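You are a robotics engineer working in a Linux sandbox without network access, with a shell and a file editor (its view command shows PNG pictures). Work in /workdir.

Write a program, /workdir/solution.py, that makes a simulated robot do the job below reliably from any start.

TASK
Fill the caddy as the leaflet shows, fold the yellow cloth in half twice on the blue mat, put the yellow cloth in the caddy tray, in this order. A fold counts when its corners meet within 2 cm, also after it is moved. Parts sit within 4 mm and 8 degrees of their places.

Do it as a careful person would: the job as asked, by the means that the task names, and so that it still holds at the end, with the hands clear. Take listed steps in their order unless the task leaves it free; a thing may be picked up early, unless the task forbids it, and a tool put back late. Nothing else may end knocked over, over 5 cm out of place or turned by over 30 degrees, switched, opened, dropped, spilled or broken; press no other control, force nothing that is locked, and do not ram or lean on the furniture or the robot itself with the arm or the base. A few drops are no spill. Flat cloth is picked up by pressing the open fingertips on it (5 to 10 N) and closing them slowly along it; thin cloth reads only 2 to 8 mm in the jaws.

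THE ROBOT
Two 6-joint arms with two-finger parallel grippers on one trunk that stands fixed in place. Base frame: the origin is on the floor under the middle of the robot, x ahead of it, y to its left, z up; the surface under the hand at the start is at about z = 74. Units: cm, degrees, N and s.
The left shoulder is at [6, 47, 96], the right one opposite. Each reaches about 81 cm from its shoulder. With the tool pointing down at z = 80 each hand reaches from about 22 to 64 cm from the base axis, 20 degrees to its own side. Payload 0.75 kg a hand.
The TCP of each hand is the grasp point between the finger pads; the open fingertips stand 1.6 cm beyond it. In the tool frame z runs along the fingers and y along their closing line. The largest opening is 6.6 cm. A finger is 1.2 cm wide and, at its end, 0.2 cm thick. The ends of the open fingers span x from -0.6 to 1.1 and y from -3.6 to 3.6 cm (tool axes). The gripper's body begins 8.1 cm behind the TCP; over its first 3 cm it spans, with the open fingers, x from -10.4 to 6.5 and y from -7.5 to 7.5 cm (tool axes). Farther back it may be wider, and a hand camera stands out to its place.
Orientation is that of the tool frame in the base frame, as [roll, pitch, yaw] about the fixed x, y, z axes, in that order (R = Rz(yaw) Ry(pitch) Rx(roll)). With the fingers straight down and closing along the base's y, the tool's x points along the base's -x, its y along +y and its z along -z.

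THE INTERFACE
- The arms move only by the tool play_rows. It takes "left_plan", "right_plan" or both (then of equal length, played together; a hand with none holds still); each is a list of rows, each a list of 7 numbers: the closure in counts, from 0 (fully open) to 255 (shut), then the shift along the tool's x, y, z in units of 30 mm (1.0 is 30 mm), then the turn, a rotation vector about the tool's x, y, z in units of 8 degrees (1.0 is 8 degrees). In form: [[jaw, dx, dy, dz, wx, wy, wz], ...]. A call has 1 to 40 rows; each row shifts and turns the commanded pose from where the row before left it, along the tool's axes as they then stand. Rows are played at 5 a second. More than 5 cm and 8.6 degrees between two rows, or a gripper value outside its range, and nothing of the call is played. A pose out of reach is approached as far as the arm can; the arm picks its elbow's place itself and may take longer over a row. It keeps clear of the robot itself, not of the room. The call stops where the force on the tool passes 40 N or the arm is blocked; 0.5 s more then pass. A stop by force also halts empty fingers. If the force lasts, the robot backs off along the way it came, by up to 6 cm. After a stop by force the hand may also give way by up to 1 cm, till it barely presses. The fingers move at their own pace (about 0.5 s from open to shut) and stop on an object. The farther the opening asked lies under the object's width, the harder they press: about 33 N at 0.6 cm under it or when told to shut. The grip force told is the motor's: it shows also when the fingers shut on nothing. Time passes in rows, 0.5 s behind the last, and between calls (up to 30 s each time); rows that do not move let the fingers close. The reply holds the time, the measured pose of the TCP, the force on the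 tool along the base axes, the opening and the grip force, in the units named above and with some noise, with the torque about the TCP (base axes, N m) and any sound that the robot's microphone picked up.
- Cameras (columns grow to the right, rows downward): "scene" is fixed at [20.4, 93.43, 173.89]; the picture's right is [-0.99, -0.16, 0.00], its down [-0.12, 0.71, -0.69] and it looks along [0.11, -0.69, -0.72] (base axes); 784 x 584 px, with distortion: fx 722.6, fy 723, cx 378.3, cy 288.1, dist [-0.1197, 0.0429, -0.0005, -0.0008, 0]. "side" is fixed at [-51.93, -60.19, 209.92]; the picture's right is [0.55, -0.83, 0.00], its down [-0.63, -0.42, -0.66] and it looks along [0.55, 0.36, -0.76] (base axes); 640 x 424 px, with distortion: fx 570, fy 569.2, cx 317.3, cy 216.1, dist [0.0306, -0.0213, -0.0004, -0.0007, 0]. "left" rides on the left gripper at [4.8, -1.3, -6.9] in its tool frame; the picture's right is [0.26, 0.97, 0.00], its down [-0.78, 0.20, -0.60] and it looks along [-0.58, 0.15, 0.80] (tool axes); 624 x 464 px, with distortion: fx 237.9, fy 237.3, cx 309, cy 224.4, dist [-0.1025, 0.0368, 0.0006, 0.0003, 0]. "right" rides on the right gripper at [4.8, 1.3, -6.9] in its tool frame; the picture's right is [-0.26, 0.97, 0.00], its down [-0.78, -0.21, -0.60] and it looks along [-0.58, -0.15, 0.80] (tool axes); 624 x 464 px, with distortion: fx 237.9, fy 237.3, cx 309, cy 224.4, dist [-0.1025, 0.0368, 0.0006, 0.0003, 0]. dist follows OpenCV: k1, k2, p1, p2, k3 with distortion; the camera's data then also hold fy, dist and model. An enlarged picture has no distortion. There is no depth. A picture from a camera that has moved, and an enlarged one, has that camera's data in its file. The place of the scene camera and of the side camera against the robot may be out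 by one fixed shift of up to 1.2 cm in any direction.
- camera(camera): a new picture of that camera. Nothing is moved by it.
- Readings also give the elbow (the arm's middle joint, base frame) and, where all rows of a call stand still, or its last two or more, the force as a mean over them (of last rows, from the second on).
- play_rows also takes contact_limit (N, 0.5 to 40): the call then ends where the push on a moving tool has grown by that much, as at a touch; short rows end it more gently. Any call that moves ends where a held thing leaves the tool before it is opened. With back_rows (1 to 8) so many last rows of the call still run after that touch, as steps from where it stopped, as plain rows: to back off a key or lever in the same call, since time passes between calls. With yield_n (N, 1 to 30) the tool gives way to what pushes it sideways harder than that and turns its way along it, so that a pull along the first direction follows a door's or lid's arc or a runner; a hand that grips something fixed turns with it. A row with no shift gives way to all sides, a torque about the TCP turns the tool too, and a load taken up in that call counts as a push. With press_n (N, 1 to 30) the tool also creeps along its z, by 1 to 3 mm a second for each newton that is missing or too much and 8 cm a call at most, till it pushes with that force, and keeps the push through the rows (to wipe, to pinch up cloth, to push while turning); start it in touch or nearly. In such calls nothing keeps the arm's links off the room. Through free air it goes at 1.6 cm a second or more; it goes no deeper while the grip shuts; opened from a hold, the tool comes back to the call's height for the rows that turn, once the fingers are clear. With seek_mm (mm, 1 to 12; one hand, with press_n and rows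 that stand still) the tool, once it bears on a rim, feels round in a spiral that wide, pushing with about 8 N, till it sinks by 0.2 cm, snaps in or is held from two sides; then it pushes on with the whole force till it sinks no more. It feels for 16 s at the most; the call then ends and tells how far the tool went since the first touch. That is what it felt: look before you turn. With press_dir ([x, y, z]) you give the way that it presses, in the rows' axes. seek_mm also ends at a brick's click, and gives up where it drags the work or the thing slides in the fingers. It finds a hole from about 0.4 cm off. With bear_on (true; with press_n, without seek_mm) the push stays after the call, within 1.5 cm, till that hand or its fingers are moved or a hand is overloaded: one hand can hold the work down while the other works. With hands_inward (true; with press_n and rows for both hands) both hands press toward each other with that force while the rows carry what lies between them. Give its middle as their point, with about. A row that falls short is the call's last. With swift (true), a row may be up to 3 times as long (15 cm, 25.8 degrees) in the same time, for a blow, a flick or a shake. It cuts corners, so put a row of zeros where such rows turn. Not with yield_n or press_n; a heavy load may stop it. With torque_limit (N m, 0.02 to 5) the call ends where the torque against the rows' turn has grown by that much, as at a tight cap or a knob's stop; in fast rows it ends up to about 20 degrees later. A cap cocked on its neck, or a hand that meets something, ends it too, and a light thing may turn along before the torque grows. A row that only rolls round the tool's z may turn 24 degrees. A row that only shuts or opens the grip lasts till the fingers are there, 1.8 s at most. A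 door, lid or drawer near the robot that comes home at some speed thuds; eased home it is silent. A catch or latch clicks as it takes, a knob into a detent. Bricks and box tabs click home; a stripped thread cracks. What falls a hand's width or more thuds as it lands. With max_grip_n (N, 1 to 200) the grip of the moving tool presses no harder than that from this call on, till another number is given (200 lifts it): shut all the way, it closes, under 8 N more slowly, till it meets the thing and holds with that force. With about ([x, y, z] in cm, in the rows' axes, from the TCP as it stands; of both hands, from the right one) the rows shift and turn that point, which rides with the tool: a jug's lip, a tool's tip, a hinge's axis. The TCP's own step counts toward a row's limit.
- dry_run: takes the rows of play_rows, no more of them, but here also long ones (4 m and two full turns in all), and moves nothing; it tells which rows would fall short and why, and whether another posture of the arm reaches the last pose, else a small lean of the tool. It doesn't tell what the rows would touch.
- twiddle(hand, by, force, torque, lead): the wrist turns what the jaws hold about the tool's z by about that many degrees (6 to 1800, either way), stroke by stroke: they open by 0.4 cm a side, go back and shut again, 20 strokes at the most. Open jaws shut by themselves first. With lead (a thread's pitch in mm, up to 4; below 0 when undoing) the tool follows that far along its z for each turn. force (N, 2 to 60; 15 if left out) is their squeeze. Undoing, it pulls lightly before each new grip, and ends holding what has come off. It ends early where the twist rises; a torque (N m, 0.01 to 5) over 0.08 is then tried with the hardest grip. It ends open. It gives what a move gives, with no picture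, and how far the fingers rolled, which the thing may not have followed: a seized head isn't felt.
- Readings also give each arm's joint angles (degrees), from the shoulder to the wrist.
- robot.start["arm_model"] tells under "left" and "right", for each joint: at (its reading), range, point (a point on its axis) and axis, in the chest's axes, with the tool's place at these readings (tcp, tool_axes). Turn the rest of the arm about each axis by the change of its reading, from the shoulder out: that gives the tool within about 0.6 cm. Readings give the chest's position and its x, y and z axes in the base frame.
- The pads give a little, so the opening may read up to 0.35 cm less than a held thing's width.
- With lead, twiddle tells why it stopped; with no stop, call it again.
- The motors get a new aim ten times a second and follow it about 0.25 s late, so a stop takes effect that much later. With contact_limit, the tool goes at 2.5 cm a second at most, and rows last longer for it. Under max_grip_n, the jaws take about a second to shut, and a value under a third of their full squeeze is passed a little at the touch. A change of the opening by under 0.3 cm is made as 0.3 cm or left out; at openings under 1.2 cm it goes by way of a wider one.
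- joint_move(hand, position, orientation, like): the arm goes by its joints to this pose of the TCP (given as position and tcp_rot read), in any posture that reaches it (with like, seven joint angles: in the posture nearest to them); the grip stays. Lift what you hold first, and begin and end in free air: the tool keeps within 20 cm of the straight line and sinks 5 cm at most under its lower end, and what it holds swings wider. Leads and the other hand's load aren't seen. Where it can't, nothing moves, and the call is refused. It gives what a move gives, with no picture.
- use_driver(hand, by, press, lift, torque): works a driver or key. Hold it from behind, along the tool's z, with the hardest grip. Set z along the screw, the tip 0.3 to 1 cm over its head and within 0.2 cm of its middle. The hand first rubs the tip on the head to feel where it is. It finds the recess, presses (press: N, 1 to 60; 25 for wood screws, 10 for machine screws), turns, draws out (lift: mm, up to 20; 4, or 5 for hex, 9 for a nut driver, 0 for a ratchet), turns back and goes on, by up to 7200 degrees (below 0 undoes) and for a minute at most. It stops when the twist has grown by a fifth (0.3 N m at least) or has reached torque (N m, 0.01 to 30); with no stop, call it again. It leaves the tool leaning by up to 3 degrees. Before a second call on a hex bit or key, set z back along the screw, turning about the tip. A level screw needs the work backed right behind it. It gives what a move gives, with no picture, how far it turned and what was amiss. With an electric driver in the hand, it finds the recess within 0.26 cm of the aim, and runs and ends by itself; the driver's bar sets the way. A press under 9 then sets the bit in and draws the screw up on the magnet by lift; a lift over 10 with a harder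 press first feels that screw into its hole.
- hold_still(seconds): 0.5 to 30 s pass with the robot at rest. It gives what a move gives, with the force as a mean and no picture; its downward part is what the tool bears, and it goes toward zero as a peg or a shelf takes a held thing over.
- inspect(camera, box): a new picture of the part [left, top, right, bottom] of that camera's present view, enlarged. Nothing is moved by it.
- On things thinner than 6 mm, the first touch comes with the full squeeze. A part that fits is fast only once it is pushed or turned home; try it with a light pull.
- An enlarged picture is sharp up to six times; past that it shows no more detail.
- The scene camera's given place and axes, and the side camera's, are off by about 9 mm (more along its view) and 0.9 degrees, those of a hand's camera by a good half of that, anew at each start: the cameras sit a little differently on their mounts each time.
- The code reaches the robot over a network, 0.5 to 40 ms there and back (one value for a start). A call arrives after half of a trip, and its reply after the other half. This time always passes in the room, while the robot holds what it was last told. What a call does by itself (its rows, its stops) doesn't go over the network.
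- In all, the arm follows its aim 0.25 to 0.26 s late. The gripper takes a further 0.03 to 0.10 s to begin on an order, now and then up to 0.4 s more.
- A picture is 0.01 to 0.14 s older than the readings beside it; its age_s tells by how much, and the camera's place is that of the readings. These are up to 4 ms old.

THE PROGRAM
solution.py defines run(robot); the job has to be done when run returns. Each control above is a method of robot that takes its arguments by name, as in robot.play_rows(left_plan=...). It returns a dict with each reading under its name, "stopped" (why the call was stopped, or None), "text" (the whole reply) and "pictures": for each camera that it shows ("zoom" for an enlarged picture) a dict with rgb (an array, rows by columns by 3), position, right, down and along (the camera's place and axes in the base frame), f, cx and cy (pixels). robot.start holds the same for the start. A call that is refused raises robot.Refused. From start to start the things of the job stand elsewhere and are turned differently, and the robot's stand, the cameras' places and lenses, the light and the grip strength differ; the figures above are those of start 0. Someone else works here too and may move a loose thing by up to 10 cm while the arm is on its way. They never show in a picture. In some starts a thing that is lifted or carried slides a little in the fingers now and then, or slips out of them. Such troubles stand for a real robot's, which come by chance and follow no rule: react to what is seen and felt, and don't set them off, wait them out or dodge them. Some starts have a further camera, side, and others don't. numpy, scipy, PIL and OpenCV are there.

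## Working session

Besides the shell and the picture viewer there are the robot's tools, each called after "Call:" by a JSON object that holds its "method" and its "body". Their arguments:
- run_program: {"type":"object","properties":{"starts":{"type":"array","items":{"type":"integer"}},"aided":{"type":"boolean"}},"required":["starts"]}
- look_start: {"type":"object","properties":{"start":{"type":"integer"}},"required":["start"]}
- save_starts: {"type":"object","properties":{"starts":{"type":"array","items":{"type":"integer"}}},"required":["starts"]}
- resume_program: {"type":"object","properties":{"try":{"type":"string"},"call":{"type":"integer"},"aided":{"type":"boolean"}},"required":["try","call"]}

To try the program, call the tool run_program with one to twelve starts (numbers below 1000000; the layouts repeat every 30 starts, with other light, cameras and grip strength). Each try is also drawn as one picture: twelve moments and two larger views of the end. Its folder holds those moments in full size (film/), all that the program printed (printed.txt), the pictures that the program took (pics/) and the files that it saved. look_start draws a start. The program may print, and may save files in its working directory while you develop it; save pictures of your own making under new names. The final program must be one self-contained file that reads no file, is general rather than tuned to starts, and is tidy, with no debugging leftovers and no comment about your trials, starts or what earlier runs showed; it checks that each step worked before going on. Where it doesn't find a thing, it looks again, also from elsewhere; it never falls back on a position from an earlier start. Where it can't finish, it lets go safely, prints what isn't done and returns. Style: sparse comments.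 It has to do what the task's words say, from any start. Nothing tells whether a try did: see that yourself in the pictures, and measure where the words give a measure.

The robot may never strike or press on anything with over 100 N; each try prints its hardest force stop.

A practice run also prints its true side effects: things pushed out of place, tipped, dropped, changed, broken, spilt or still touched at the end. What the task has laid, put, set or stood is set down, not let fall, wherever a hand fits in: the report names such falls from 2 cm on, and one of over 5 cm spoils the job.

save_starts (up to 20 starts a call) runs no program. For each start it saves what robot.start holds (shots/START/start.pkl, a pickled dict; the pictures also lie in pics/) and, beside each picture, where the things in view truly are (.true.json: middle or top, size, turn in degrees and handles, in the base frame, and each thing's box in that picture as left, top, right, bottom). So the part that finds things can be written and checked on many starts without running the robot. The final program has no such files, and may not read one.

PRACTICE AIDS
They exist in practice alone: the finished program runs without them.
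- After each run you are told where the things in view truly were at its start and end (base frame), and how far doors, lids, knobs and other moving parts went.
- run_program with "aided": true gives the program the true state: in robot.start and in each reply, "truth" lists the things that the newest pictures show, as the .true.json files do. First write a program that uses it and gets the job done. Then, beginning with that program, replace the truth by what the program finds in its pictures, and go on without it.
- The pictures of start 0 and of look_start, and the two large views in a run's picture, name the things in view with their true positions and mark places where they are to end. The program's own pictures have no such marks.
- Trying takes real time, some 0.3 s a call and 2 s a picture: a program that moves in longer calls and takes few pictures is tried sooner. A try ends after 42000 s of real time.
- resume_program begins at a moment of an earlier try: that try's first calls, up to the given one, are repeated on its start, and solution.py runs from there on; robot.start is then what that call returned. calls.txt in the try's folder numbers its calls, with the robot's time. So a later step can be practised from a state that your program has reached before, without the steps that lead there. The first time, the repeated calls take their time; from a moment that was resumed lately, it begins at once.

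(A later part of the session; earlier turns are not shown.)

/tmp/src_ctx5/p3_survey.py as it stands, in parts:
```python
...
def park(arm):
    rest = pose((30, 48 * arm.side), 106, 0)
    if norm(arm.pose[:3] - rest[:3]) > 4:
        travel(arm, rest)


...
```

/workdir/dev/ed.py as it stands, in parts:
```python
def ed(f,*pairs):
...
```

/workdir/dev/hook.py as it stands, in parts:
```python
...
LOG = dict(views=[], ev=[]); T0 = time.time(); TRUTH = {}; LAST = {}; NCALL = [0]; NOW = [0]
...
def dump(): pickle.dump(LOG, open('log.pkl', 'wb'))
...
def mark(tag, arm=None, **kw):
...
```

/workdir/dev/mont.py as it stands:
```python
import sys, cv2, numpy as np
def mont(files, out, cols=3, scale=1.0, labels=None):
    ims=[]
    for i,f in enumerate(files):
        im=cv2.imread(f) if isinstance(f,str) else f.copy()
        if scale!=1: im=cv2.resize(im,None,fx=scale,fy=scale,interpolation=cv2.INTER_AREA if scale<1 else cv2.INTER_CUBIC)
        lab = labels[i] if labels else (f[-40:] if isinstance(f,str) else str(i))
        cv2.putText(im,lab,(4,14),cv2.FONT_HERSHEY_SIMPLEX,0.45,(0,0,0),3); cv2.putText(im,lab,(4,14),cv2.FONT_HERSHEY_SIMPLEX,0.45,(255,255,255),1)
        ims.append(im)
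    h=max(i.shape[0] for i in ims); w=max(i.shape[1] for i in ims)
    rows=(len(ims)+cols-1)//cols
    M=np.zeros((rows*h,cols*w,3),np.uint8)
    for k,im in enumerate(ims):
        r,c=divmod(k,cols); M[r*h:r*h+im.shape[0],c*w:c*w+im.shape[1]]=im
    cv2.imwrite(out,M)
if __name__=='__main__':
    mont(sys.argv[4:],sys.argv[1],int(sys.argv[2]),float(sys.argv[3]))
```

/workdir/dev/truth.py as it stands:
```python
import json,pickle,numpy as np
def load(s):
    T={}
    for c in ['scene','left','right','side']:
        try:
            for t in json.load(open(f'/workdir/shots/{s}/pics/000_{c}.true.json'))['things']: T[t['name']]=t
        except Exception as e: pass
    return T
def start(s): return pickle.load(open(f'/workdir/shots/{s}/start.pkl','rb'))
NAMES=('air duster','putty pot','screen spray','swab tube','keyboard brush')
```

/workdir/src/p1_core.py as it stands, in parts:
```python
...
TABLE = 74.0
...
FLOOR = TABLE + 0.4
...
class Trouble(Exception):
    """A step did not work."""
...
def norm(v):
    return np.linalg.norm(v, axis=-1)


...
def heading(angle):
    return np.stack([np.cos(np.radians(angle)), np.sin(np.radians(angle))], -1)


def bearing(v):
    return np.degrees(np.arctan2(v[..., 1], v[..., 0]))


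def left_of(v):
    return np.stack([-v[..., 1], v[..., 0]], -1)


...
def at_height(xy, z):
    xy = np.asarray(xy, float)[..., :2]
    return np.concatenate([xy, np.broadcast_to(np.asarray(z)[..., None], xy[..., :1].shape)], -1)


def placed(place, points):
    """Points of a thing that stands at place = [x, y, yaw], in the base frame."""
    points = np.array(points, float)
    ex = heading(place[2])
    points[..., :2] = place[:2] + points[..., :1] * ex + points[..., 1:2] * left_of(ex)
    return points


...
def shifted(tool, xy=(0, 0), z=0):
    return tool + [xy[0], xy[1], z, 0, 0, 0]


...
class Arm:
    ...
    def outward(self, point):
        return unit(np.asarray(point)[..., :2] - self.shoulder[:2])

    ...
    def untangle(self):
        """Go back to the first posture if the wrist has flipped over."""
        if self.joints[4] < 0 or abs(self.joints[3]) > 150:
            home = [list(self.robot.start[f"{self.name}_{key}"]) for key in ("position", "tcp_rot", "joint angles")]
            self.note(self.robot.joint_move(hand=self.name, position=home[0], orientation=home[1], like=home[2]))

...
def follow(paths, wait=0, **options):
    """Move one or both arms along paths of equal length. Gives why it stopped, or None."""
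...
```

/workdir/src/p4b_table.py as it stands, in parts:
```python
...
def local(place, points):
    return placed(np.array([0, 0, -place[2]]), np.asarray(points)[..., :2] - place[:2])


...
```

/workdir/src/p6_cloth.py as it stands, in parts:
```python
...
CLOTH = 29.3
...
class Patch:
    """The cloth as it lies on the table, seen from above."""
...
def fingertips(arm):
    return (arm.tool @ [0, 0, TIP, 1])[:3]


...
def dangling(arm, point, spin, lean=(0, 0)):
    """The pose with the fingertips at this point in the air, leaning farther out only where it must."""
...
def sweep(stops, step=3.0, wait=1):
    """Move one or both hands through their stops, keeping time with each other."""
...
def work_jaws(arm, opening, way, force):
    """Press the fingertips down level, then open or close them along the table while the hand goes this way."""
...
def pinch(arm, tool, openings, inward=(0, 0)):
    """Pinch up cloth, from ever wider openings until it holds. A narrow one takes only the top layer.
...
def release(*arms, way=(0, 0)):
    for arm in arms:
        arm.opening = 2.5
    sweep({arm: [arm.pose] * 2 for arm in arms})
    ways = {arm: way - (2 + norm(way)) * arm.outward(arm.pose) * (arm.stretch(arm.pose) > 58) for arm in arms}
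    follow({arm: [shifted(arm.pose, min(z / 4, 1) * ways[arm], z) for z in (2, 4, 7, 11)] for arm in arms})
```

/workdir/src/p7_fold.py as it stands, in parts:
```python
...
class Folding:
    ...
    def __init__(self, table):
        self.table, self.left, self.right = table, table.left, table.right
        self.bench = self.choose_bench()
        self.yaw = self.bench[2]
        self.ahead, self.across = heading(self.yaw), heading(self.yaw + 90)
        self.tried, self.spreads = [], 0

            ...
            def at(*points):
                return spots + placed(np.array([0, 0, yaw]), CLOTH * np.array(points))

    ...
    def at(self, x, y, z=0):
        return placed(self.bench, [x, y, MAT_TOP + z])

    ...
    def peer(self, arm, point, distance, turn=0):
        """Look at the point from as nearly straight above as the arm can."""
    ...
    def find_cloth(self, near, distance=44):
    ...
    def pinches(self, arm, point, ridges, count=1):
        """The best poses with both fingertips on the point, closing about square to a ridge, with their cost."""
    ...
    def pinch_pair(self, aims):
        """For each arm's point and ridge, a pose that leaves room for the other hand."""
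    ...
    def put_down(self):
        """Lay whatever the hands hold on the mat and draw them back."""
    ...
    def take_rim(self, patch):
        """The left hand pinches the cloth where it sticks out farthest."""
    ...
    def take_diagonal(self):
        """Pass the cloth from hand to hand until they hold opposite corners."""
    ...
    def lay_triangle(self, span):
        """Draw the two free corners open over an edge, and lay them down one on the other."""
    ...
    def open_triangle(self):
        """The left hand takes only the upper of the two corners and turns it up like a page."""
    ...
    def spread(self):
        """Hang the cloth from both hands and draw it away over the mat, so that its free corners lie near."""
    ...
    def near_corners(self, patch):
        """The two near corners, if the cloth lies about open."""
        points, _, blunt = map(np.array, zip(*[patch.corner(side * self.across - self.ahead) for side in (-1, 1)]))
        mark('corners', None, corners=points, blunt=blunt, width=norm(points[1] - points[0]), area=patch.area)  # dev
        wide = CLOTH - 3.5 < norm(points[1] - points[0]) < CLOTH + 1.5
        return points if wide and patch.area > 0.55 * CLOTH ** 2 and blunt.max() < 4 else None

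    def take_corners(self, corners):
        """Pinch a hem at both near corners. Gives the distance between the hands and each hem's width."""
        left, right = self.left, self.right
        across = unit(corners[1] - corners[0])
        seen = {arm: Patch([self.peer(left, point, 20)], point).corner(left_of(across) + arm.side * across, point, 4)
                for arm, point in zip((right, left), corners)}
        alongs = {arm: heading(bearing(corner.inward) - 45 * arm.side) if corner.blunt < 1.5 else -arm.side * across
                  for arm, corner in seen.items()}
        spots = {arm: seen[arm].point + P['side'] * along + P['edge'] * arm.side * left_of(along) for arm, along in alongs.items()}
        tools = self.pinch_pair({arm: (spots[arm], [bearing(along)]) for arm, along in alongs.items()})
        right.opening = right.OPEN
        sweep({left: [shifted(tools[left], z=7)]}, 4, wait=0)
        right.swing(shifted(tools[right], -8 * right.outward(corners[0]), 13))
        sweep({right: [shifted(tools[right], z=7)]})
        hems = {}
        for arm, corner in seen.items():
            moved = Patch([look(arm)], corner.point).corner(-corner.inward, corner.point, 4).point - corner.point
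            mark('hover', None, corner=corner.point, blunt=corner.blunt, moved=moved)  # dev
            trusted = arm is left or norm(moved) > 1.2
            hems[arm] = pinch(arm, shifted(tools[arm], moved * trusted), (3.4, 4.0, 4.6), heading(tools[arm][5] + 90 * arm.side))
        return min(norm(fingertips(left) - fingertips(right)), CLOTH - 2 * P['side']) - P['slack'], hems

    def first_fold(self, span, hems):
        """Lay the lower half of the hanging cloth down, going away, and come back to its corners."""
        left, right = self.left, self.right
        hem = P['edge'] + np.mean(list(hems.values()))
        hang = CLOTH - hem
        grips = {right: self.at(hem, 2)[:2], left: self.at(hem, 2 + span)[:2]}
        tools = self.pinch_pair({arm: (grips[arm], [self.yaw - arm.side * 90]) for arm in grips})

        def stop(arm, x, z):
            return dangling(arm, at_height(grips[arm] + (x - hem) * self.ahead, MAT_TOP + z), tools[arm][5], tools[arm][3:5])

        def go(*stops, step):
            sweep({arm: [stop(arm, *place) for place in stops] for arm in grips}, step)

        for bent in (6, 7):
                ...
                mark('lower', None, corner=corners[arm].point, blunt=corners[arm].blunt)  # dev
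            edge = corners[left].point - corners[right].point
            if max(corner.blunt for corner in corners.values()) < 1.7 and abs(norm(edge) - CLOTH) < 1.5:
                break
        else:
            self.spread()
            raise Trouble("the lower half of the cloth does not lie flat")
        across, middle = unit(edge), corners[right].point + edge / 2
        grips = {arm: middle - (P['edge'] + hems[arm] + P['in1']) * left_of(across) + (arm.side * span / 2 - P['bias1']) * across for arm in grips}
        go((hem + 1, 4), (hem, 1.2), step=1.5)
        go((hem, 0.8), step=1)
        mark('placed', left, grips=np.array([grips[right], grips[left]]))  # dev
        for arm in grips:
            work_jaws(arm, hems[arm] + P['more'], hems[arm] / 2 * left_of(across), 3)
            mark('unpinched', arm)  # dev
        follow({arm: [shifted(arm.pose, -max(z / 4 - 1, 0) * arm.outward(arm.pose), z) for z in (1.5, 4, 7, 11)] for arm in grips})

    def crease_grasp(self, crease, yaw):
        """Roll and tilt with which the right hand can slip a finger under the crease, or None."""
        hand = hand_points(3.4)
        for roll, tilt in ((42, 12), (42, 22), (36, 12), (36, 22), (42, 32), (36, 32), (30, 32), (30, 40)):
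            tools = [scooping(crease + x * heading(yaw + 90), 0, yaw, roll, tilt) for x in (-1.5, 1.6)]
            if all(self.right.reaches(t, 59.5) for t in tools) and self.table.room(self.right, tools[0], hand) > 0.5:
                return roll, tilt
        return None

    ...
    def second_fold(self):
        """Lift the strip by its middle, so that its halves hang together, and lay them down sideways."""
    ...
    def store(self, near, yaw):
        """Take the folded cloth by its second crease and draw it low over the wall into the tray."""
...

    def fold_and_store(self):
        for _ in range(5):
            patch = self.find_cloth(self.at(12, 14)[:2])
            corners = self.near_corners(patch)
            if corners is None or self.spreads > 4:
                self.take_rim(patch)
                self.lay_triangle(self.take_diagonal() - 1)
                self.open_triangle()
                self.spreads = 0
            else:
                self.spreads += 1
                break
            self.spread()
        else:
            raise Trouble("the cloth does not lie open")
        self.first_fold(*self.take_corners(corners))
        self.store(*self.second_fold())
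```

```bash
cd /workdir && cat src/p4_items.py src/p4b_table.py src/p5_caddy.py; for f in mk.sh cy.py y1.py y2.py rs.py st.py state.py hook.py ed.py ms.py tg.py tt.py vw.py; do echo "--- $f"; cat dev/$f; done
```

```text
# ---------------------------------------------------------------- finding the items

def item_evidence(view, item, spots):
    """For each spot, how well the picture shows the item standing there, from 0 to 1."""
    camera = view.frame
    near = unit(camera[:2, 3] - spots[..., :2])
    aside = left_of(near)

    def around(image, radius, angles, z):
        offsets = radius * heading(np.array(angles))
        return sample(image, view.project(
            np.array([spots + at_height(a * near + b * aside, z) for a, b in offsets]), camera))

    def stands_out(inner, angles, z):
        return np.clip(norm(around(shades, body + 0.7, angles, z) - inner) / 1.2 - 0.7, 0, 1).mean(0)

    body, waist, shades = item.width / 2, 0.52 * item.shoulder, np.sqrt(view.rgb)
    top = around(view.mask(item.cap), item.cap_width / 4, (0, 90, 180, 270), item.height).mean(0)
    top *= stands_out(around(shades, 0, (0,), item.height), range(80, 281, 40), item.height) ** 1.5
    label = np.sqrt(np.mean([around(view.mask(item.label), body, (-40, 0, 40), waist + dz)
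                             for dz in (-0.6, 0.6)], (0, 1)))
    label *= stands_out(around(shades, body, (-40, 0, 40), waist).mean(0), (-90, 90), waist)
    ground = around(view.mask("wood") | view.mask("blue"), body + 1.2, (-100, -50, 0, 50, 100), 0).mean(0)
    from_above = norm(camera[:2, 3] - spots[:, :2]) < 0.2 * (camera[2, 3] - spots[:, 2])
    return (top * np.maximum(label, 0.7 * from_above)
            * np.where(spots[:, 2] > TABLE, 1, np.clip(0.35 + 1.5 * ground, 0, 1)))


def outline_contrast(view, item, spots):
    """For each spot, how sharply the colour changes across the outline of the item standing there."""
    camera = view.frame
    offset = camera[:3, 3] - spots.mean(0)
    near = bearing(offset)
    body, cap = item.width / 2, item.cap_width / 2
    flank = np.degrees(np.arccos(min(body / norm(offset[:2]), 1)))
    marks = [(body, near + side * flank, z) for side in (-1, 1) for z in np.linspace(0.4, 1, 7) * item.shoulder]
    marks += [(r, near + a, z) for r, z in ((cap, item.height), (body, item.shoulder))
              for a in np.linspace(flank, 360 - flank, 14)]
    radius, angle, z = np.transpose(marks)
    inner, outer = (sample(np.sqrt(view.rgb), view.project(
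        spots[:, None] + at_height((radius[:, None] + gap) * heading(angle), z), camera))
        for gap in np.array([-1, 1]) * norm(offset) / 200)
    shown = (inner.min(-1) > 0) & (outer.min(-1) > 0)
    return np.sqrt(norm(inner - outer))[:, shown.all(0)].sum(1)


def find_item(views, item, near, span, foot=TABLE):
    """Where the item stands upright within span of near, or None."""
    spots = at_height(grid(near, span, 0.4).reshape(-1, 2), foot)
    evidence = np.array([item_evidence(view, item, spots) for view in views])
    best = (evidence ** 2).sum(0).argmax()
    witnesses = [view for view, e in zip(views, evidence[:, best]) if e > 0.35]
    if len(witnesses) < min(2, (len(views) + 1) // 2):
        return None
    spots = at_height(grid(spots[best], 0.9, 0.05).reshape(-1, 2), foot)
    return spots[sum(outline_contrast(view, item, spots) for view in witnesses).argmax(), :2]



# ---------------------------------------------------------------- room for the hands

def block(*spans):
    ticks = [np.linspace(low, high, int((high - low) / 1.7) + 2) for low, high in spans]
    return np.stack(np.meshgrid(*ticks), -1).reshape(-1, 3)


HAND_BODY = np.concatenate([block((-1.9, 2.4), (-7.5, 7.5), (-9.8, -7)), block((3, 6.7), (-2.4, 2.4), (-9.3, -7)),
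                            block((-3.6, 2.5), (-3, 3), (-22, -10)), block((-10.6, -4), (-2.4, 2.4), (-14, -9.7))])


def hand_points(opening):
    fingers = [(x * min(0.6 + 0.42 * d, 2.8), side * (opening / 2 + y * np.clip(0.55 * d - 0.2, 0.2, 2.5)), 1.6 - d)
               for d in np.arange(0, 8.5, 0.9) for x in (-1, 0, 1) for y in (0, 1) for side in (-1, 1)]
    return np.concatenate([fingers, HAND_BODY])


def backed(tool, distance):
    return np.r_[tool[:3] - distance * pose_frame(tool)[:3, 2], tool[3:]]


def local(place, points):
    return placed(np.array([0, 0, -place[2]]), np.asarray(points)[..., :2] - place[:2])


def outside(place, size, points):
    """How far the points lie outside a rectangle; negative inside it."""
    return (np.abs(local(place, points)) - size / 2).max(-1)


class Table:
    """Where things stand, and how much room they leave a hand."""

    def __init__(self, survey):
        self.left, self.right = survey.arms
        self.mat, self.caddy, self.spots = survey.mat, survey.caddy, {}
        for item in ITEMS:
            spot = find_item(survey.views, item, self.caddy, 42)
            if spot is not None:
                self.spots[item] = at_height(spot, TABLE)

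    def well(self, item):
        return placed(self.caddy, [item.well, WELL_ROW, FLOOR])

    def room(self, arm, tool, hand, item=None):
        """Least distance from these points of the hand, and from the forearm, to all but the item."""
        matrix = pose_frame(tool)
        wrist = backed(tool, arm.HAND)[:3]
        forearm = wrist - at_height(np.outer(range(0, 25, 3), arm.outward(wrist)), 4)
        points = np.concatenate([hand @ matrix[:3, :3].T + matrix[:3, 3], forearm])
        xy, z = points[:, :2], points[:, 2]
        back, off = local(self.caddy, xy)[:, 1], outside(self.caddy, CADDY_SIZE, xy)
        top = np.where(norm(points - tool[:3]) > 6, z - TABLE, np.inf)
        stand = np.maximum(xy[:, 0] - STAND_FRONT - 1, z - STAND_TOP)
        leaflet = np.maximum(19 + 0.5 * (z - TABLE) - back, z - 101)
        walls = np.maximum(np.abs(off + 0.25) - 0.25, z - WALL_TOP)
        wells = np.max([off, WELL_ROW - 3 - back, z - RIM], 0) + 0.7
        items = [np.maximum(norm(xy - spot[:2]) - width / 2, z - spot[2] - height)
                 for other, spot in self.spots.items() if other is not item
                 for width, height in ((other.width, other.shoulder), (other.cap_width, other.height))]
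        return np.min([top, stand, leaflet, walls, wells, *items])

# ---------------------------------------------------------------- filling the caddy

def gripping(point, yaw, tilt):
    """The pose that has the point between its fingertips, with a level closing line."""
    return shifted(pose(point, point[2], yaw, tilt * heading(yaw)), -0.4 * np.sin(np.radians(tilt)) * heading(yaw))


def grip_height(item):
    return max(4.6, item.shoulder - 1.8)


Grasp = namedtuple("Grasp", "arm tilt take put room")


class Filling:
    def __init__(self, table):
        self.table, self.left, self.right, self.spots = table, table.left, table.right, table.spots
        self.room, self.well = table.room, table.well

    def best_yaw(self, arm, item, foot, tilt, spare, wanted):
        hand, best = hand_points(min(item.width + spare, arm.OPEN)), (-9, None)
        for turn in sorted(range(-140, 141, 10), key=abs):
            tool = gripping(foot + [0, 0, grip_height(item)], bearing(arm.outward(foot)) + turn, tilt)
            path = tool, backed(tool, 3), backed(tool, 6), backed(tool, 10)
            if arm.reaches(tool, 59.8) and arm.reaches(path[-1], 59.8):
                room = min(wanted, *(self.room(arm, p, hand, item) for p in path)) - abs(turn) / 600
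                best = max(best, (room, tool[5]), key=lambda option: option[0])
        return best

    def plan(self, item, source, target):
        options = []
        for arm in (self.right, self.left):
            for tilt in range(0, 69, 4):
                put_room, put = self.best_yaw(arm, item, target, tilt, 0.5, 0.9)
                if put is not None:
                    take_room, take = self.best_yaw(arm, item, source, tilt, 2.0, 1.5)
                    if take is not None:
                        options.append(Grasp(arm, tilt, take, put, min(put_room, 0.6 * take_room)))
        return max(options, key=lambda grasp: grasp.room - grasp.tilt / 200, default=None)

    def overview(self, arm, point, distance=36, turn=0):
        park(self.left if arm is self.right else self.right)
        ahead = arm.outward(point)
        stances = [facing(at_height(point, TABLE + 3), distance, bearing(ahead) + turn, tilt * ahead)
                   for tilt in range(10, 51, 5)]
        travel(arm, next((s for s in stances if arm.reaches(s, 57)), within_reach(arm, stances[0])))
        view = look(arm)
        caddy = track_caddy(view, self.table.caddy)
        if caddy is not None:
            self.table.caddy = caddy
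        return view

    def pick(self, item, grasp):
        arm, spot = grasp.arm, self.spots[item]
        park(self.left if arm is self.right else self.right)
        arm.opening = arm.OPEN
        tool = gripping(spot + [0, 0, grip_height(item)], grasp.take, grasp.tilt)
        travel(arm, backed(tool, 10))
        seen = find_item([look(arm)], item, spot, 1.2, spot[2])
        if seen is None:
            raise Trouble(f"the {item.name} is no longer where it stood")
        if norm(seen - spot[:2]) > 0.7:
            tool, spot = shifted(tool, seen - spot[:2]), at_height(seen, spot[2])
        arm.opening = min(item.width + 2.0, arm.OPEN)
        arm.move(backed(tool, 7), backed(tool, 1), step=2.5, wait=1)
        arm.settle(tool, 0.15, 5, height=0.2)
        foot = (np.linalg.inv(arm.tool) @ [*spot, 1])[:3] * [1, 0, 1]
        arm.jaws(item.width - 0.2, rows=5, wait=1)
        arm.jaws(0)
        note_('grip', arm.gap, arm.grip, seen - spot[:2], foot); LOG['ev'].append((NCALL[0], item.name, foot, arm.tool))
        if abs(arm.gap - item.width) > 0.6:
            raise Trouble(f"the {item.name} was not gripped")
        return foot

    def carry(self, item, grasp, foot, target):
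        arm = grasp.arm
        tool = gripping(target, grasp.put, grasp.tilt)
        tool[:3] = target - pose_frame(tool)[:3, :3] @ foot
        rim = at_height(item.width / 2 * heading(np.arange(0, 360, 45)), 0) @ arm.tool[:3, :3] + foot
        hand = np.concatenate([hand_points(item.width), rim])
        for lift in range(6, 16):
            top = arm.pose[2] + lift
            stops = raised(arm.pose, top), arm.unwound(raised(tool, top))
            if all(self.room(arm, p, hand, item) > 2 for p in np.linspace(*stops, 30)):
                break
        arm.move(*stops, shifted(tool, z=1), step=2.5, wait=1)
        return tool

    def seat(self, item, grasp, foot):
        """Dip the tipped item's low edge into the well, draw it against the wall and right it."""
        arm, well, ahead = grasp.arm, self.well(item), heading(grasp.put)
        self.carry(item, grasp, foot, at_height(well, RIM + 1))

        def footed(forward, aside, z, tip):
            tool = gripping(well, grasp.put, grasp.tilt + tip)
            tool[:3] = at_height(well[:2] + forward * ahead + aside * left_of(ahead), RIM + z)
            tool[:3] -= pose_frame(tool)[:3, :3] @ foot
            return tool

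        def depth():
            return RIM - (arm.tool @ [*foot, 1])[2]

        def rep(tag):
            d = (arm.tool @ [*foot, 1])[:3] - well; note_(tag, np.array([d[:2] @ ahead, d[:2] @ left_of(ahead), d[2] - 2.6]), arm.gap, arm.force); look(arm)
        for aside, sweep in ((0, 0.25), (0.2, 0.5), (-0.2, 0.5)):
            arm.settle(footed(sweep + 0.1, aside, 0.9, 9), 0.12, 5, foot, 0.3)
            rep('hover')
            arm.move(footed(sweep, aside, -0.5, 9), footed(0, aside + 0.1, -0.7, 9),
                     footed(-sweep, aside - 0.1, -0.9, 9), footed(-sweep / 2, aside, -1.7, 0),
                     step=0.15, turn=1.5, wait=1)
            rep('dipped')
            if depth() > 0.7:
                break
        arm.move(shifted(arm.pose, z=depth() - 3.0), step=0.4, wait=1)
        rep('down')
        arm.jaws(item.width + 0.5, rows=2)
        arm.move(backed(arm.pose, 10), step=2.5)
        arm.opening = arm.OPEN

    def fill(self):
        for item in ITEMS:
            views = [self.overview(self.right, self.spots[item], 30, turn) for turn in (35, -35)]
            for other in ITEMS[ITEMS.index(item):]:
                seen = find_item(views, other, self.spots[other], 12)
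                if seen is not None:
                    if other is item or norm(seen - self.spots[other][:2]) > .4: note_('again', other.name, seen - self.spots[other][:2])
                    self.spots[other] = at_height(seen, TABLE)
            grasp = self.plan(item, self.spots[item], self.well(item))
            note_(item.name, grasp and (grasp.arm.name, np.array(grasp[1:])))
            if grasp is None or grasp.room < -0.35:
                continue
            foot = self.pick(item, grasp)
            self.seat(item, grasp, foot)
            old = self.table.caddy
            view = self.overview(grasp.arm, placed(self.table.caddy, [0, 5]))
            self.spots[item] = self.well(item)
            seen = find_item([view], item, self.well(item), 1.2, FLOOR)
            note_('done', self.table.caddy - old, None if seen is None else seen - self.well(item)[:2], TRUTH[item.name]['foot_top_z'], TRUTH[item.name]['tilt'])

--- mk.sh
#!/bin/sh
# dev/mk.sh experiment.py : solution.py = sources (without the final run) + hook + experiment
cd /workdir; cat $(ls src/p*.py | grep -v p9_) dev/hook.py "$@" > solution.py; python3 -m py_compile solution.py
--- cy.py
import traceback
SHOTS = {'hung', 'hung2', 'over', 'combed'}
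LIMIT = 1500
CHOICES = dict(apex=[2], ridge=[-135], force=[8], more=[0.3], slack=[0.2], side=[1.4], edge=[0.8], in1=[0], bias1=[0], skew=[0], bias2=[0.2], run=[19], skim=[10.3], roll=[22], low=[1.8], speed=[4], push=[3], deep=[1.4])
def cycles(F):
    rng = np.random.default_rng(); LOG['state']['bench'] = F.bench; t0 = time.time()
    while time.time() - t0 < LIMIT and [m['tag'] for m in LOG['marks'][-6:]] != ['corners', 'fail'] * 3:
        CYCLE[0] += 1
        P.update({k: rng.choice(v) for k, v in CHOICES.items()})
        try:
            F.fold_and_store(); print('ok', end=' ')
            back(F)
        except Trouble as e:
            mark('fail', None, why=str(e)); print(LOG['marks'][-2]['tag'] if len(LOG['marks']) > 1 else str(e), end=' ')
            try: F.put_down()
            except Trouble as e: note_('PUTDOWN', e)
            for a in (F.left, F.right): a.untangle()
def go(F, L, R): cycles(F)
def back(F):
    R = F.right; c = np.array(TRUTH['yellow cloth']['own_corners']); mid = np.array(TRUTH['yellow cloth']['centre'][:2]); c = c[c[:, 2].argmax(), :2]; way = unit(mid - c)
    tool = F.pinches(R, c + 4 * way, bearing(way))[0][1]; R.opening = 3.5; sweep({R: [shifted(tool, z=10)]}); n = len(LOG['marks']); pinch(R, shifted(tool, z=.6)); del LOG['marks'][n:]
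    sweep({R: [dangling(R, p, 60) for p in (fingertips(R) + [0, 0, 40], F.at(8, 10, 42), F.at(10, 12, 20), F.at(8, 9, 7))]}, 4); release(R)
--- y1.py
import traceback
def run(robot):
    robot = Spy(robot); L, R = Arm(robot, 'left'), Arm(robot, 'right'); ROBOT[:] = robot, L, R
    rng = np.random.default_rng(); out = []
    try:
        s = survey_table(robot, L, R); table = Table(s)
        LOG['state'] = dict(L=L.error, R=R.error, mat=s.mat, caddy=s.caddy, bal=(L.balance, R.balance))
        try: Filling(table).fill()
        except Trouble as e:
            print(e)
            for a in (L, R): a.jaws(6.6); a.move(raised(a.pose, 95))
        LOG['state']['caddy_end'] = table.caddy; note_('FILLED')
        cycles(Folding(table))
    except Exception: print(traceback.format_exc()[-600:])
    finally: dump(); print('t', NOW[0], round(time.time() - T0))
--- y2.py
def go(F, L, R):
    P.update({k: v[0] for k, v in CHOICES.items()}); SHOTS.add('paged')
    c = F.near_corners(F.find_cloth(F.at(12, 14)[:2]))
    F.first_fold(*F.take_corners(c)); F.store(*F.second_fold())
--- rs.py
import traceback
def setup(robot):
    robot, L, R, mat, caddy = restore(robot); ROBOT[:] = robot, L, R
    T = Table.__new__(Table); T.left, T.right, T.mat, T.caddy, T.spots = L, R, mat, caddy, {}
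    T.spots = {i: T.well(i) for i in ITEMS}
    for a in (L, R): a.opening = 0.0 if a.gap < 1 else float(a.gap)
    return Folding(T), L, R
def run(robot):
    try: go(*setup(robot))
    except Exception: print(traceback.format_exc()[-500:])
    finally: dump(); print('t', NOW[0], round(time.time() - T0))
--- st.py
STATE = {'L': np.array([0.0129, -0.4753, 0.2546, 1.5477, 0.057, -0.68, 0.0401, 0.0586, 0.0628, 0.1828, 0.3261, -0.1682, 0.2585, 0.4449, 0.7076, -0.6542, -0.2691]), 'R': np.array([0.2662, 0.1299, 0.0552, 1.1826, -2.2274, 5.4796, -0.0449, -0.0558, 0.0001, 0.1287, -0.1466, 0.048, -0.0271, -0.3352, -0.1941, 0.0497, 0.0594]), 'mat': np.array([50.6087, 18.0561, -99.2766]), 'caddy': np.array([49.9117, -17.2779, -99.2651]), 'bal': np.array([[1.0495, 1.0031, 0.9789], [1.0651, 1.0385, 1.0145]]), 'caddy_end': np.array([48.9742, -18.1364, -99.4154]), 'bench': np.array([31.9587, 4.4061, -12.0])}
def restore(robot):
    robot = Spy(robot); L, R = Arm(robot, 'left'), Arm(robot, 'right'); LOG['state'] = STATE
    L.error, R.error = STATE['L'], STATE['R']; L.balance, R.balance = np.float32(STATE['bal'])
    return robot, L, R, STATE['mat'], STATE.get('caddy_end', STATE['caddy'])
--- state.py
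import sys,pickle,glob,numpy as np
S=pickle.load(open(glob.glob('/workdir/runs/'+sys.argv[1])[0]+'/log.pkl','rb'))['state']
print('STATE = {'+', '.join('%r: np.array(%r)'%(k,np.asarray(v,float).round(4).tolist()) for k,v in S.items())+'}')
print('''def restore(robot):
    robot = Spy(robot); L, R = Arm(robot, 'left'), Arm(robot, 'right'); LOG['state'] = STATE
    L.error, R.error = STATE['L'], STATE['R']; L.balance, R.balance = np.float32(STATE['bal'])
    return robot, L, R, STATE['mat'], STATE.get('caddy_end', STATE['caddy'])''')
--- hook.py

import pickle, time
np.set_printoptions(precision=2, suppress=True, linewidth=200)
LOG = dict(views=[], ev=[]); T0 = time.time(); TRUTH = {}; LAST = {}; NCALL = [0]; NOW = [0]
def note_(*a):
    with open('log.txt', 'a') as f: print('[%d %.0f %.0f]' % (NCALL[0], NOW[0], time.time() - T0), *a, file=f)
def dump(): pickle.dump(LOG, open('log.pkl', 'wb'))
class Spy:
    def __init__(s, robot):
        s.r = robot; s.start = robot.start; s.Refused = robot.Refused; s.take(robot.start)
        LOG['start'] = {k: v for k, v in robot.start.items() if k != 'pictures'}
    def take(s, r):
        LAST.update({a: b for a, b in r.items() if a.startswith(('left_', 'right_'))})
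        NOW[0] = r.get('time', NOW[0]) or 0
        for t in r.get('truth') or []: TRUTH[t['name']] = dict(t, at=NCALL[0])
    def __getattr__(s, k):
        def f(**kw):
            r = getattr(s.r, k)(**kw); NCALL[0] += 1; s.take(r)
            if r.get('stopped'): note_('STOP', k, r['stopped'])
            for name, pic in (r.get('pictures') or {}).items():
                LOG['views'].append(dict(call=NCALL[0], cam=kw.get('camera'), pic={a: b for a, b in pic.items() if a != 'rgb'},
                    reply=dict(LAST, truth=r.get('truth'))))
            return r
        return f
def shot(robot, tag, cam='scene'):
    robot.camera(camera=cam); t = TRUTH['yellow cloth']; LOG['views'][-1]['tag'] = tag
    note_('SHOT', tag, t['at'] == NCALL[0], t['own_corners'], t['lies_open'], t['top_z'], {k: v for k, v in t.items() if k not in ('name', 'centre', 'corners', 'top_z', 'own_corners', 'lies_open', 'box', 'at')})
ROBOT = []; LOG['marks'] = []; CYCLE = [0]; P = {}
def mark(tag, arm=None, **kw):
    if arm is not None: look(arm)
    t = TRUTH.get('yellow cloth') or {}
    if arm is not None and t and t['at'] != NCALL[0] or tag in SHOTS: ROBOT[0].camera(camera='scene'); t = TRUTH.get('yellow cloth') or {}
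    LOG['views'][-1]['tag'] = '%d %s' % (CYCLE[0], tag)
    LOG['marks'].append(dict(kw, tag=tag, cycle=CYCLE[0], call=NCALL[0], t=NOW[0], view=len(LOG['views']) - 1, P=dict(P), arm=arm and arm.name,
        c=np.array(t.get('own_corners', np.zeros((4, 3)))), open=t.get('lies_open'), top=t.get('top_z'), fresh=t.get('at') == NCALL[0],
        **{a.name: dict(tool=a.tool, gap=float(a.gap), force=a.force) for a in ROBOT[1:]}))
    note_('MARK', tag, *['%.2f' % a.gap for a in ROBOT[1:]], kw)
SHOTS = set()
--- ed.py
def ed(f,*pairs):
    f='/workdir/'+f; s=open(f).read()
    for a,b in zip(pairs[::2],pairs[1::2]):
        if isinstance(a,tuple):
            i=s.index(a[0]); j=s.index(a[1],i) if a[1] else len(s); s=s[:i]+b+s[j:]
        else:
            assert s.count(a)==1,(s.count(a),a); s=s.replace(a,b)
    open(f,'w').write(s)
--- ms.py
import sys,re
exec(open('/workdir/dev/off.py').read())
np.set_printoptions(precision=1)
def tips(m,a): return (m[a]['tool']@[0,0,1.6,1])[:3]
def fmt(v): return re.sub(r'\s+',' ',str(np.round(v,1).tolist() if not isinstance(v,(str,type(None))) else v)).replace(', ',',')
STD=('tag','cycle','call','t','view','P','arm','c','open','top','fresh','left','right')
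if __name__=='__main__':
  for run in sorted(glob.glob('/workdir/runs/'+sys.argv[1]+('' if '_' in sys.argv[1] else '*'))):
    for m in pickle.load(open(run+'/log.pkl','rb'))['marks']:
        if re.fullmatch(sys.argv[2],m['tag']) and (len(sys.argv)<4 or str(m['cycle']) in sys.argv[3].split(',') or '%s.%d'%(run.split('start')[-1],m['cycle']) in sys.argv[3].split(',')):
            print('%s.%d'%(run.split('start')[-1],m['cycle']),m['tag'],'v%d'%m['view'],*[k+'='+fmt(v) for k,v in m.items() if k not in STD],'c',fmt(m['c']),'L',fmt(tips(m,'left')),'R',fmt(tips(m,'right')))
--- tg.py
import sys
exec(open('/workdir/dev/off.py').read())
# tg.py RUNGLOB tags cols [cycles] [full]: crops round the cloth for tagged views
import re
def crop(im,w):
    h=cv2.cvtColor(cv2.GaussianBlur(im,(0,0),1.5),cv2.COLOR_BGR2HSV)
    m=cv2.morphologyEx(cv2.inRange(h,(20,165,50),(30,255,255)),cv2.MORPH_OPEN,disc(2)); n,lab,st,_=cv2.connectedComponentsWithStats(cv2.dilate(m,disc(8)))
    x,y,bw,bh=st[1+st[1:,4].argmax(),:4] if n>1 and 'full' not in sys.argv else (0,0,im.shape[1],im.shape[0]); b=[x,y,x+bw,y+bh]; r=max(bw,bh,90)*(.5 if 'full' in sys.argv else .56); k=w/2/r
    return cv2.warpAffine(cv2.GaussianBlur(im,(0,0),max(.3,.4/k)),np.array([[k,0,w/2-k*(b[0]+b[2])/2],[0,k,w/2-k*(b[1]+b[3])/2]]),(w,w),flags=cv2.INTER_CUBIC)
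cols=int(sys.argv[3]); w=min(1200//cols,400); ims=[]; tags=[]
for run in sorted(glob.glob('/workdir/runs/'+sys.argv[1]+('' if '_' in sys.argv[1] else '*'))):
    D=load(run.split('/')[-1])
    for m in D['marks']:
        if re.fullmatch(sys.argv[2],m['tag']) and (len(sys.argv)<5 or sys.argv[4] in ('all','full') or str(m['cycle']) in sys.argv[4].split(',') or '%s.%d'%(run.split('start')[-1],m['cycle']) in sys.argv[4].split(',')):
            ims.append(crop(marked(D,m["view"]),w)); tags.append('%s.%d %s'%(run.split('start')[-1],m['cycle'],m['tag']))
mont(ims[:48],'/workdir/view/a.png',cols,1,tags); print(len(ims))
--- tt.py
import sys,re
exec(open('/workdir/dev/off.py').read())
# tt.py RUNGLOB tags cols half [cycles]: top views (merged from the last hand views) at marks
cols=int(sys.argv[3]); half=float(sys.argv[4]); w=min(1200//cols,400); ims=[]; tags=[]
for run in sorted(glob.glob('/workdir/runs/'+sys.argv[1]+('' if '_' in sys.argv[1] else '*'))):
    D=load(run.split('/')[-1]); M=D['marks']
    for k,m in enumerate(M):
        name='%s.%d'%(run.split('start')[-1],m['cycle'])
        if re.fullmatch(sys.argv[2],m['tag']) and (len(sys.argv)<6 or str(m['cycle']) in sys.argv[5].split(',') or name in sys.argv[5].split(',')):
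            ids=[i for i in range(max(m['view']-3,M[k-1]['view']+1 if k else 0),m['view']+1)] or [m['view']]
            t=[t for i in ids for t in D['views'][i]['reply'].get('truth') or [] if t['name']=='yellow cloth']
            c=t[-1]['centre'][:2] if t else m.get('middle',m['c'].mean(0)[:2])
            tops=[top(D,i,c,half,2*half/(w-1)*1.0001)[:w-1,:w-1] for i in ids]
            ims.append(cv2.resize(max(tops,key=lambda im:cv2.inRange(cv2.cvtColor(im,cv2.COLOR_BGR2HSV),(18,140,50),(32,255,255)).sum()),(w,w))); tags.append(name+' '+m['tag'])
mont(ims[:48],'/workdir/view/a.png',cols,1,tags); print(len(ims))
--- vw.py
exec(open('/workdir/dev/off.py').read())
# vw.py RUN ids cols [mask colour]: views with true cloth corners
D=load(sys.argv[1]+('' if '_' in sys.argv[1] else '*')); ids=[int(i) for i in sys.argv[2].split(',')]; cols=int(sys.argv[3]); ims=[]
for i in ids:
    im=cv2.imread(D['files'][i]); l=D['views'][i]
    if l['cam'] in D['arms']:
        v=D['view'](i)
        if len(sys.argv)>4: cv2.drawContours(im,cv2.findContours(np.uint8(v.mask(sys.argv[4])),cv2.RETR_LIST,cv2.CHAIN_APPROX_NONE)[0],-1,(255,0,255),1)
        if 'yellow cloth' in v.truth: dots(im,v.project(np.array(v.truth['yellow cloth']['own_corners'])),(0,0,255),3)
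    w=1200//cols; ims.append(cv2.resize(im,(w,w*3//4),interpolation=cv2.INTER_AREA))
mont(ims,'/workdir/view/a.png',cols,1,[str(i) for i in ids])
```

```bash
cd /workdir && grep -n "def take_corners" -A48 dev/p7_old.txt | cut -c1-190; grep -n "def pinch" -A14 dev/p6_old.txt 2>/dev/null | head -40; cat dev/off.py; ls runs | tail -5; du -sh runs; df -h . | tail -1
```

```text
239:    def take_corners(self, corners):
240-        left, right = self.left, self.right
241-        across = unit(corners[1] - corners[0])
242-        seen, inwards, sharp = {}, {}, {}
243-        for arm, corner in zip((right, left), corners):
244-            patch = Patch([self.peer(left, corner, 20)], corner)
245-            seen[arm] = patch.farthest(left_of(across) + arm.side * across, corner, 4)
246-            inwards[arm], sharp[arm] = patch.inward(seen[arm], 3), patch.bluntness(seen[arm], 4) < 1.5
247-            mark('near', None, blunt=patch.bluntness(seen[arm], 4))  # dev
248-        tools = self.pinch_pair({arm: (seen[arm] + (P['depth'] if sharp[arm] else 1.6) * way, bearing(way)) for arm, way in inwards.items()})
249-        right.opening = right.OPEN
250-        sweep({left: [shifted(tools[left], z=7)]}, 4, wait=0)
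251-        right.swing(shifted(tools[right], -8 * right.outward(corners[0]), 13))
252-        sweep({right: [shifted(tools[right], z=7)]})
253-        for arm in (right, left):
254-            moved = Patch([look(arm)], seen[arm]).farthest(-inwards[arm], seen[arm], 4) - seen[arm]
255-            mark('hover', None, corner=seen[arm], moved=moved)  # dev
256-            trusted = arm is left or norm(moved) > 1.2
257-            pinch(arm, shifted(tools[arm], moved * trusted), -1.0 * arm.side * across)
258-            check_hold(arm)
259-        return all(sharp.values())
260-
261-    def first_fold(self):
262-        """Lay the lower half of the hanging cloth down, going away, and come back to its corners."""
263-        left, right = self.left, self.right
264-        grips = {right: self.at(2.6, 3.2)[:2], left: self.at(2.6, 3.2 + SPAN)[:2]}
265-        tools = self.pinch_pair({arm: (grips[arm], self.yaw - arm.side * (90 - P['alpha'])) for arm in grips})
266-
267-        def stop(arm, x, z):
268-            return dangling(arm, at_height(grips[arm] + x * self.ahead, MAT_TOP + z), tools[arm][5], tools[arm][3:5])
269-
270-        def go(*stops, step):
271-            sweep({arm: [stop(arm, *place) for place in stops] for arm in grips}, step)
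272-
273-        for hang in (20.5, 19.5, 21.5):
274-            go((6, 14), (6, CLOTH + 2), step=4)
275-            self.straighten(SPAN, hang)
276-            go((-6, CLOTH + 2), step=4)
277-            mark('hung2')  # dev
278-            go((-5, CLOTH - 1.3), (2, CLOTH - 5), (12.5, CLOTH - 15.3), step=4)
279-            go((8, 11.5), (2.5, 7.5), step=2.3)
280-            corners, flat = {}, True
281-            for arm, grip in grips.items():
282-                patch = Patch([look(arm)], grip)
283-                corners[arm] = patch.farthest(arm.side * self.across - self.ahead, grip, 10)
284-                flat &= patch.bluntness(corners[arm], 4) < 1.7
285-                mark('lower', None, corner=corners[arm], blunt=patch.bluntness(corners[arm], 4))  # dev
286-            if flat and abs(norm(corners[left] - corners[right]) - CLOTH) < 1.5:
287-                break
import sys, glob, pickle, os
sys.path.insert(0,'/workdir/dev')
exec(''.join(open(f).read() for f in sorted(glob.glob('/workdir/src/p*.py'))))
from mont import mont
import truth as TR
np.set_printoptions(precision=2,suppress=True,linewidth=200)
class Rb: pass
def load(run, state=True):
    run = sorted(glob.glob('/workdir/runs/'+run))[-1]
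    D=pickle.load(open(run+'/log.pkl','rb')); rb=Rb(); rb.start=D['start']
    arms={n:Arm(rb,n) for n in ('left','right')}
    if state and 'state' in D: arms['left'].error=D['state']['L']; arms['right'].error=D['state']['R']
    if state and 'bal' in D.get('state',{}): arms['left'].balance,arms['right'].balance=D['state']['bal']
    fs=[f for f in sorted(glob.glob(run+'/pics/*.png')) if '/000_' not in f][-len(D['views']):]
    def view(i):
        l=D['views'][i]; a=arms[l['cam']]; a.note(l['reply'])
        v=View(a,dict(l['pic'],rgb=cv2.imread(fs[i])[...,::-1].copy())); v.call=l['call']; v.truth={t['name']:t for t in l['reply'].get('truth') or []}; v.tool=a.tool; v.log=l; v.file=fs[i]
        return v
    D.update(arms=arms,view=view,n=len(D['views']),files=fs,run=run)
    return D
def bgr(v): return cv2.imread(v.file)
def dots(im,px,col=(0,0,255),r=1,k=1):
    for p in np.reshape(px,(-1,2)):
        if np.abs(p).max()<5000: cv2.circle(im,(int((p[0]*k+(k-1)/2)*16),int((p[1]*k+(k-1)/2)*16)),int(r*16),col,-1,cv2.LINE_AA,4)
def top(D,i,centre,half=22,cell=.07,z=74.35):
    l=D['views'][i]; sp=grid((0,0),half,cell); sp=np.stack([centre[0]-sp[...,1],centre[1]-sp[...,0]],-1)
    if l['cam'] in D['arms']: v=D['view'](i); cam=v.frame
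    else: v=View(D['arms']['left'],dict(l['pic'],rgb=cv2.imread(D['files'][i]))); cam=v.reading
    im=np.uint8(sample(cv2.imread(D['files'][i]),v.project(at_height(sp,z),cam)))
    for t in l['reply'].get('truth') or []:
        if t['name']=='yellow cloth':
            for n,c in enumerate(t['own_corners']):
                p=(int((centre[1]-c[1]+half)/cell),int((centre[0]-c[0]+half)/cell)); cv2.circle(im,p,2,(0,0,255),-1); cv2.putText(im,str(n),p,0,.5,(0,0,255))
    return im
def marked(D,i):
    im=cv2.imread(D['files'][i])
    if D['views'][i]['cam'] in D['arms']:
        v=D['view'](i)
        if 'yellow cloth' in v.truth: dots(im,v.project(np.array(v.truth['yellow cloth']['own_corners'])),(0,0,255),2.5)
    return im
044_start0
045_start0
046_start0
047_start0
048_start0
1020M	runs
/dev/vda        252G  2.6G   79G   4% /
```

```bash
cd /workdir
python3 - <<'E'
import sys; sys.path.insert(0,'dev')
from ed import ed
ed('src/p7_fold.py',
("        spots = {arm: seen[arm].point + P['side']","        right.opening = right.OPEN\n        sweep({left: [shifted(tools[left], z=7)]}"),
"""        turn, side, edge, scoop = STYLES[P['style']]
        spots = {arm: seen[arm].point + side * along + edge * arm.side * left_of(along) for arm, along in alongs.items()}
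        tools = self.pinch_pair({arm: (spots[arm], [bearing(along) + turn * arm.side]) for arm, along in alongs.items()})
""",
("            hems[arm] = pinch(arm, shifted(tools[arm], moved","    def first_fold"),
"""            inward = heading(bearing(alongs[arm]) + (90 - turn) * arm.side)
            hems[arm] = pinch(arm, shifted(tools[arm], moved * trusted), (5, 6.6) if scoop else (3.4, 4.0, 4.6), inward * (not scoop))
            hems[arm] = 1.4 if scoop else hems[arm]
        return min(norm(fingertips(left) - fingertips(right)),
                   CLOTH - 2 * side - sum(hems.values()) * heading(turn)[1]) - P['slack'], hems

""",
"""        hem = P['edge'] + np.mean(list(hems.values()))
""","""        turn, side, margin, scoop = STYLES[P['style']]
        hem = margin + np.mean(list(hems.values())) * heading(turn)[0]
""",
"[self.yaw - arm.side * 90]) for arm in grips})","[self.yaw - arm.side * (90 - turn)]) for arm in grips})",
"(P['edge'] + hems[arm] + P['in1'])","(margin + hems[arm] * heading(turn)[0] + P['in1'])",
("        for arm in grips:\n            work_jaws","    def crease_grasp"),
"""        if scoop:
            return release(left, right)
        for arm in grips:
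            work_jaws(arm, hems[arm] + P['more'], -hems[arm] / 2 * heading(bearing(across) - 90 - turn * arm.side), P['soft'])
            mark('unpinched', arm)  # dev
        follow({arm: [shifted(arm.pose, -max(z / 4 - 1, 0) * arm.outward(arm.pose), z) for z in (1.5, 4, 7, 11)] for arm in grips})

""",
("    def fold_and_store",None),
'''    def take_back(self):
        """Lift the cloth out of the tray and lay it on the mat."""
        right, tray = self.right, placed(self.table.caddy, [0, -3])
        park(self.left)
        patch = Patch([self.peer(right, tray, 26)], tray, FLOOR + 0.7)
        spot = placed(self.table.caddy, np.clip(local(self.table.caddy, patch.middle) - 4, (-6, -8), (6, 0)))
        tool = shifted(self.pinches(right, spot, [bearing(right.outward(spot))])[0][1], z=0.7)
        sweep({right: [shifted(tool, z=10)]}, 4, wait=0)
        pinch(right, tool, (3.4, 4.5, 6))
        sweep({right: [dangling(right, at_height(placed(self.table.caddy, [u, -7]), TABLE + z), tool[5])
                       for u, z in ((-7, 12), (-14, 22))]})

    def lay_open(self):
        """Gives the two near corners of the spread cloth."""
        for _ in range(5):
            patch = self.find_cloth(self.at(12, 14)[:2])
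            corners = self.near_corners(patch)
            if corners is not None:
                return corners
            self.take_rim(patch)
            self.lay_triangle(self.take_diagonal() - 1)
            self.open_triangle()
            self.spread()
        raise Trouble("the cloth does not lie open")

    def fold_and_store(self):
        self.first_fold(*self.take_corners(self.lay_open()))
        self.store(*self.second_fold())
''',
"self.tried, self.spreads = [], 0","self.tried = []")
open('dev/cy.py','w').write('''import traceback
SHOTS = {'hung', 'hung2', 'over', 'combed', 'fail'}
LIMIT = 300
STYLES = dict(hem=(0, 1.6, 1.9, 0), diag=(45, .7, .7, 0), deep=(45, 1.8, 1.8, 0), scoop=(45, .85, .85, 1))
CHOICES = dict(apex=[2], ridge=[-135], force=[8], more=[0.3], slack=[0.2], style=['hem'], soft=[3], in1=[0], bias1=[0], skew=[0], bias2=[0.2], run=[19], skim=[10.3], roll=[22], low=[1.8], speed=[4], push=[3], deep=[1.4])
def cycles(F):
    rng = np.random.default_rng(); LOG['state']['bench'] = F.bench; t0 = time.time(); quick = 0
    while time.time() - t0 < LIMIT and quick < 4:
        CYCLE[0] += 1; t1 = NOW[0]
        P.update({k: v[rng.integers(len(v))] for k, v in CHOICES.items()})
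        try:
            F.fold_and_store(); F.take_back()
        except Trouble as e: mark('fail', None, why=str(e))
        except Exception: mark('fail', None, why=traceback.format_exc()[-400:])
        try: F.put_down()
        except Exception as e: mark('fail', None, why='putdown ' + repr(e))
        for a in (F.left, F.right): a.untangle()
        quick = quick + 1 if NOW[0] - t1 < 40 else 0; dump()
def go(F, L, R): cycles(F)
''')
E
dev/mk.sh dev/st.py dev/rs.py dev/cy.py; python3 dev/state.py '039_start0' | head -1 | cut -c1-200; head -c 200 dev/st.py
```

```text
STATE = {'L': np.array([0.0129, -0.4753, 0.2546, 1.5477, 0.057, -0.68, 0.0401, 0.0586, 0.0628, 0.1828, 0.3261, -0.1682, 0.2585, 0.4449, 0.7076, -0.6542, -0.2691]), 'R': np.array([0.2662, 0.1299, 0.055
STATE = {'L': np.array([0.0129, -0.4753, 0.2546, 1.5477, 0.057, -0.68, 0.0401, 0.0586, 0.0628, 0.1828, 0.3261, -0.1682, 0.2585, 0.4449, 0.7076, -0.6542, -0.2691]), 'R': np.array([0.2662, 0.1299, 0.055
```

Call:
{"method": "resume_program", "body": {"try": "039_start0", "call": 119, "aided": true}}

```text
start 0: the program ran to its end; ended at 297 s after 59 calls; force stops 0; side effects: none; picture: runs/049_start0/film.png
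truly, at the start (base frame, cm): air duster middle [32.5, -5.3, 79.9], turned -26.0 degrees; putty pot middle [27.5, -19.3, 76.8], turned 145.0 degrees; screen spray middle [33.4, -12.1, 79.3], turned 169.0 degrees; swab tube middle [28.5, -10.8, 78.0], turned -97.0 degrees; keyboard brush middle [26.7, -27.7, 77.8], turned -112.0 degrees; yellow cloth middle [53.8, 16.8, 76.0], its own corners [[41.8, 19.5, 75.6], [45.9, 15.8, 74.3], [55.4, 5.0, 74.3], [58.7, 21.7, 77.6]], 29% lying open; blue mat top [50.5, 17.5, 74.2], turned -100.0 degrees; caddy tray top [46.5, -17.3, 74.4], turned -100.0 degrees; caddy middle [49.5, -17.8, 75.5], turned -100.0 degrees
truly, at the end (base frame, cm): air duster middle [60.3, -11.9, 80.3], turned -81.0 degrees; putty pot middle [59.3, -17.2, 77.2], turned 153.0 degrees; screen spray middle [58.5, -22.1, 79.7], turned -127.0 degrees; swab tube middle [28.4, -10.8, 78.1], turned -98.0 degrees; keyboard brush middle [26.7, -27.7, 77.8], turned -112.0 degrees; yellow cloth middle [33.6, -14.0, 76.7], its own corners [[40.9, -7.6, 74.5], [31.9, -19.1, 74.4], [41.0, -21.5, 74.5], [37.8, -14.3, 77.1]], 19% lying open; blue mat top [50.5, 17.5, 74.2], turned -100.0 degrees; caddy tray top [45.5, -18.1, 74.4], turned -100.0 degrees; fan carton middle [50.7, 51.4, 75.2], turned -93.0 degrees; caddy middle [48.5, -18.6, 75.5], turned -100.0 degrees; paste carton middle [62.6, 49.9, 75.1], turned -16.0 degrees; white spares box right front ear middle [47.6, 60.8, 74.1], turned to -0.0 degrees (shut 90.0, open 0.0); white spares box right side middle [57.3, 59.1, 74.1], turned to 0.0 degrees (shut 90.0, open 0.0); white spares box right back ear middle [66.6, 57.6, 74.1], turned to 0.0 degrees (shut 90.0, open 0.0)
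truly, parts that move: white spares box right front ear turns from 90 (shut) to 0 (open) degrees: -0 at the start, -0 to -0 on the way, -0 at the end; white spares box right side turns from 90 (shut) to 0 (open) degrees: 0 at the start, 0 to 0 on the way, 0 at the end; white spares box inner wall turns from 90 (shut) to 0 (open) degrees: 0 at the start, 0 to 0 on the way, 0 at the end; white spares box wall top turns from 90 (shut) to 0 (open) degrees: -0 at the start, -0 to -0 on the way, -0 at the end; white spares box right back ear turns from 90 (shut) to 0 (open) degrees: 0 at the start, 0 to 0 on the way, 0 at the end
t 296.9 321
```

```bash
cd /workdir && python3 dev/ms.py 049 '(?!pressed).*' | sed 's/ c \[.*//' | cut -c1-420
```

```text
0.1 corners v2 corners=[[44.8,14.9],[42.6,19.6]] blunt=[4.8,1.9] width=5.2 area=248.7
0.1 pinched v4 opening=3.5 gap=3.1
0.1 length v7 length=27.0
0.1 tip v10 tip=[42.2,1.3,95.6]
0.1 caught v11
0.1 length v14 length=36.5
0.1 tip v17 tip=[41.6,0.8,92.1]
0.1 caught v18
0.1 fail v19 why=the right hand does not hold the cloth
```

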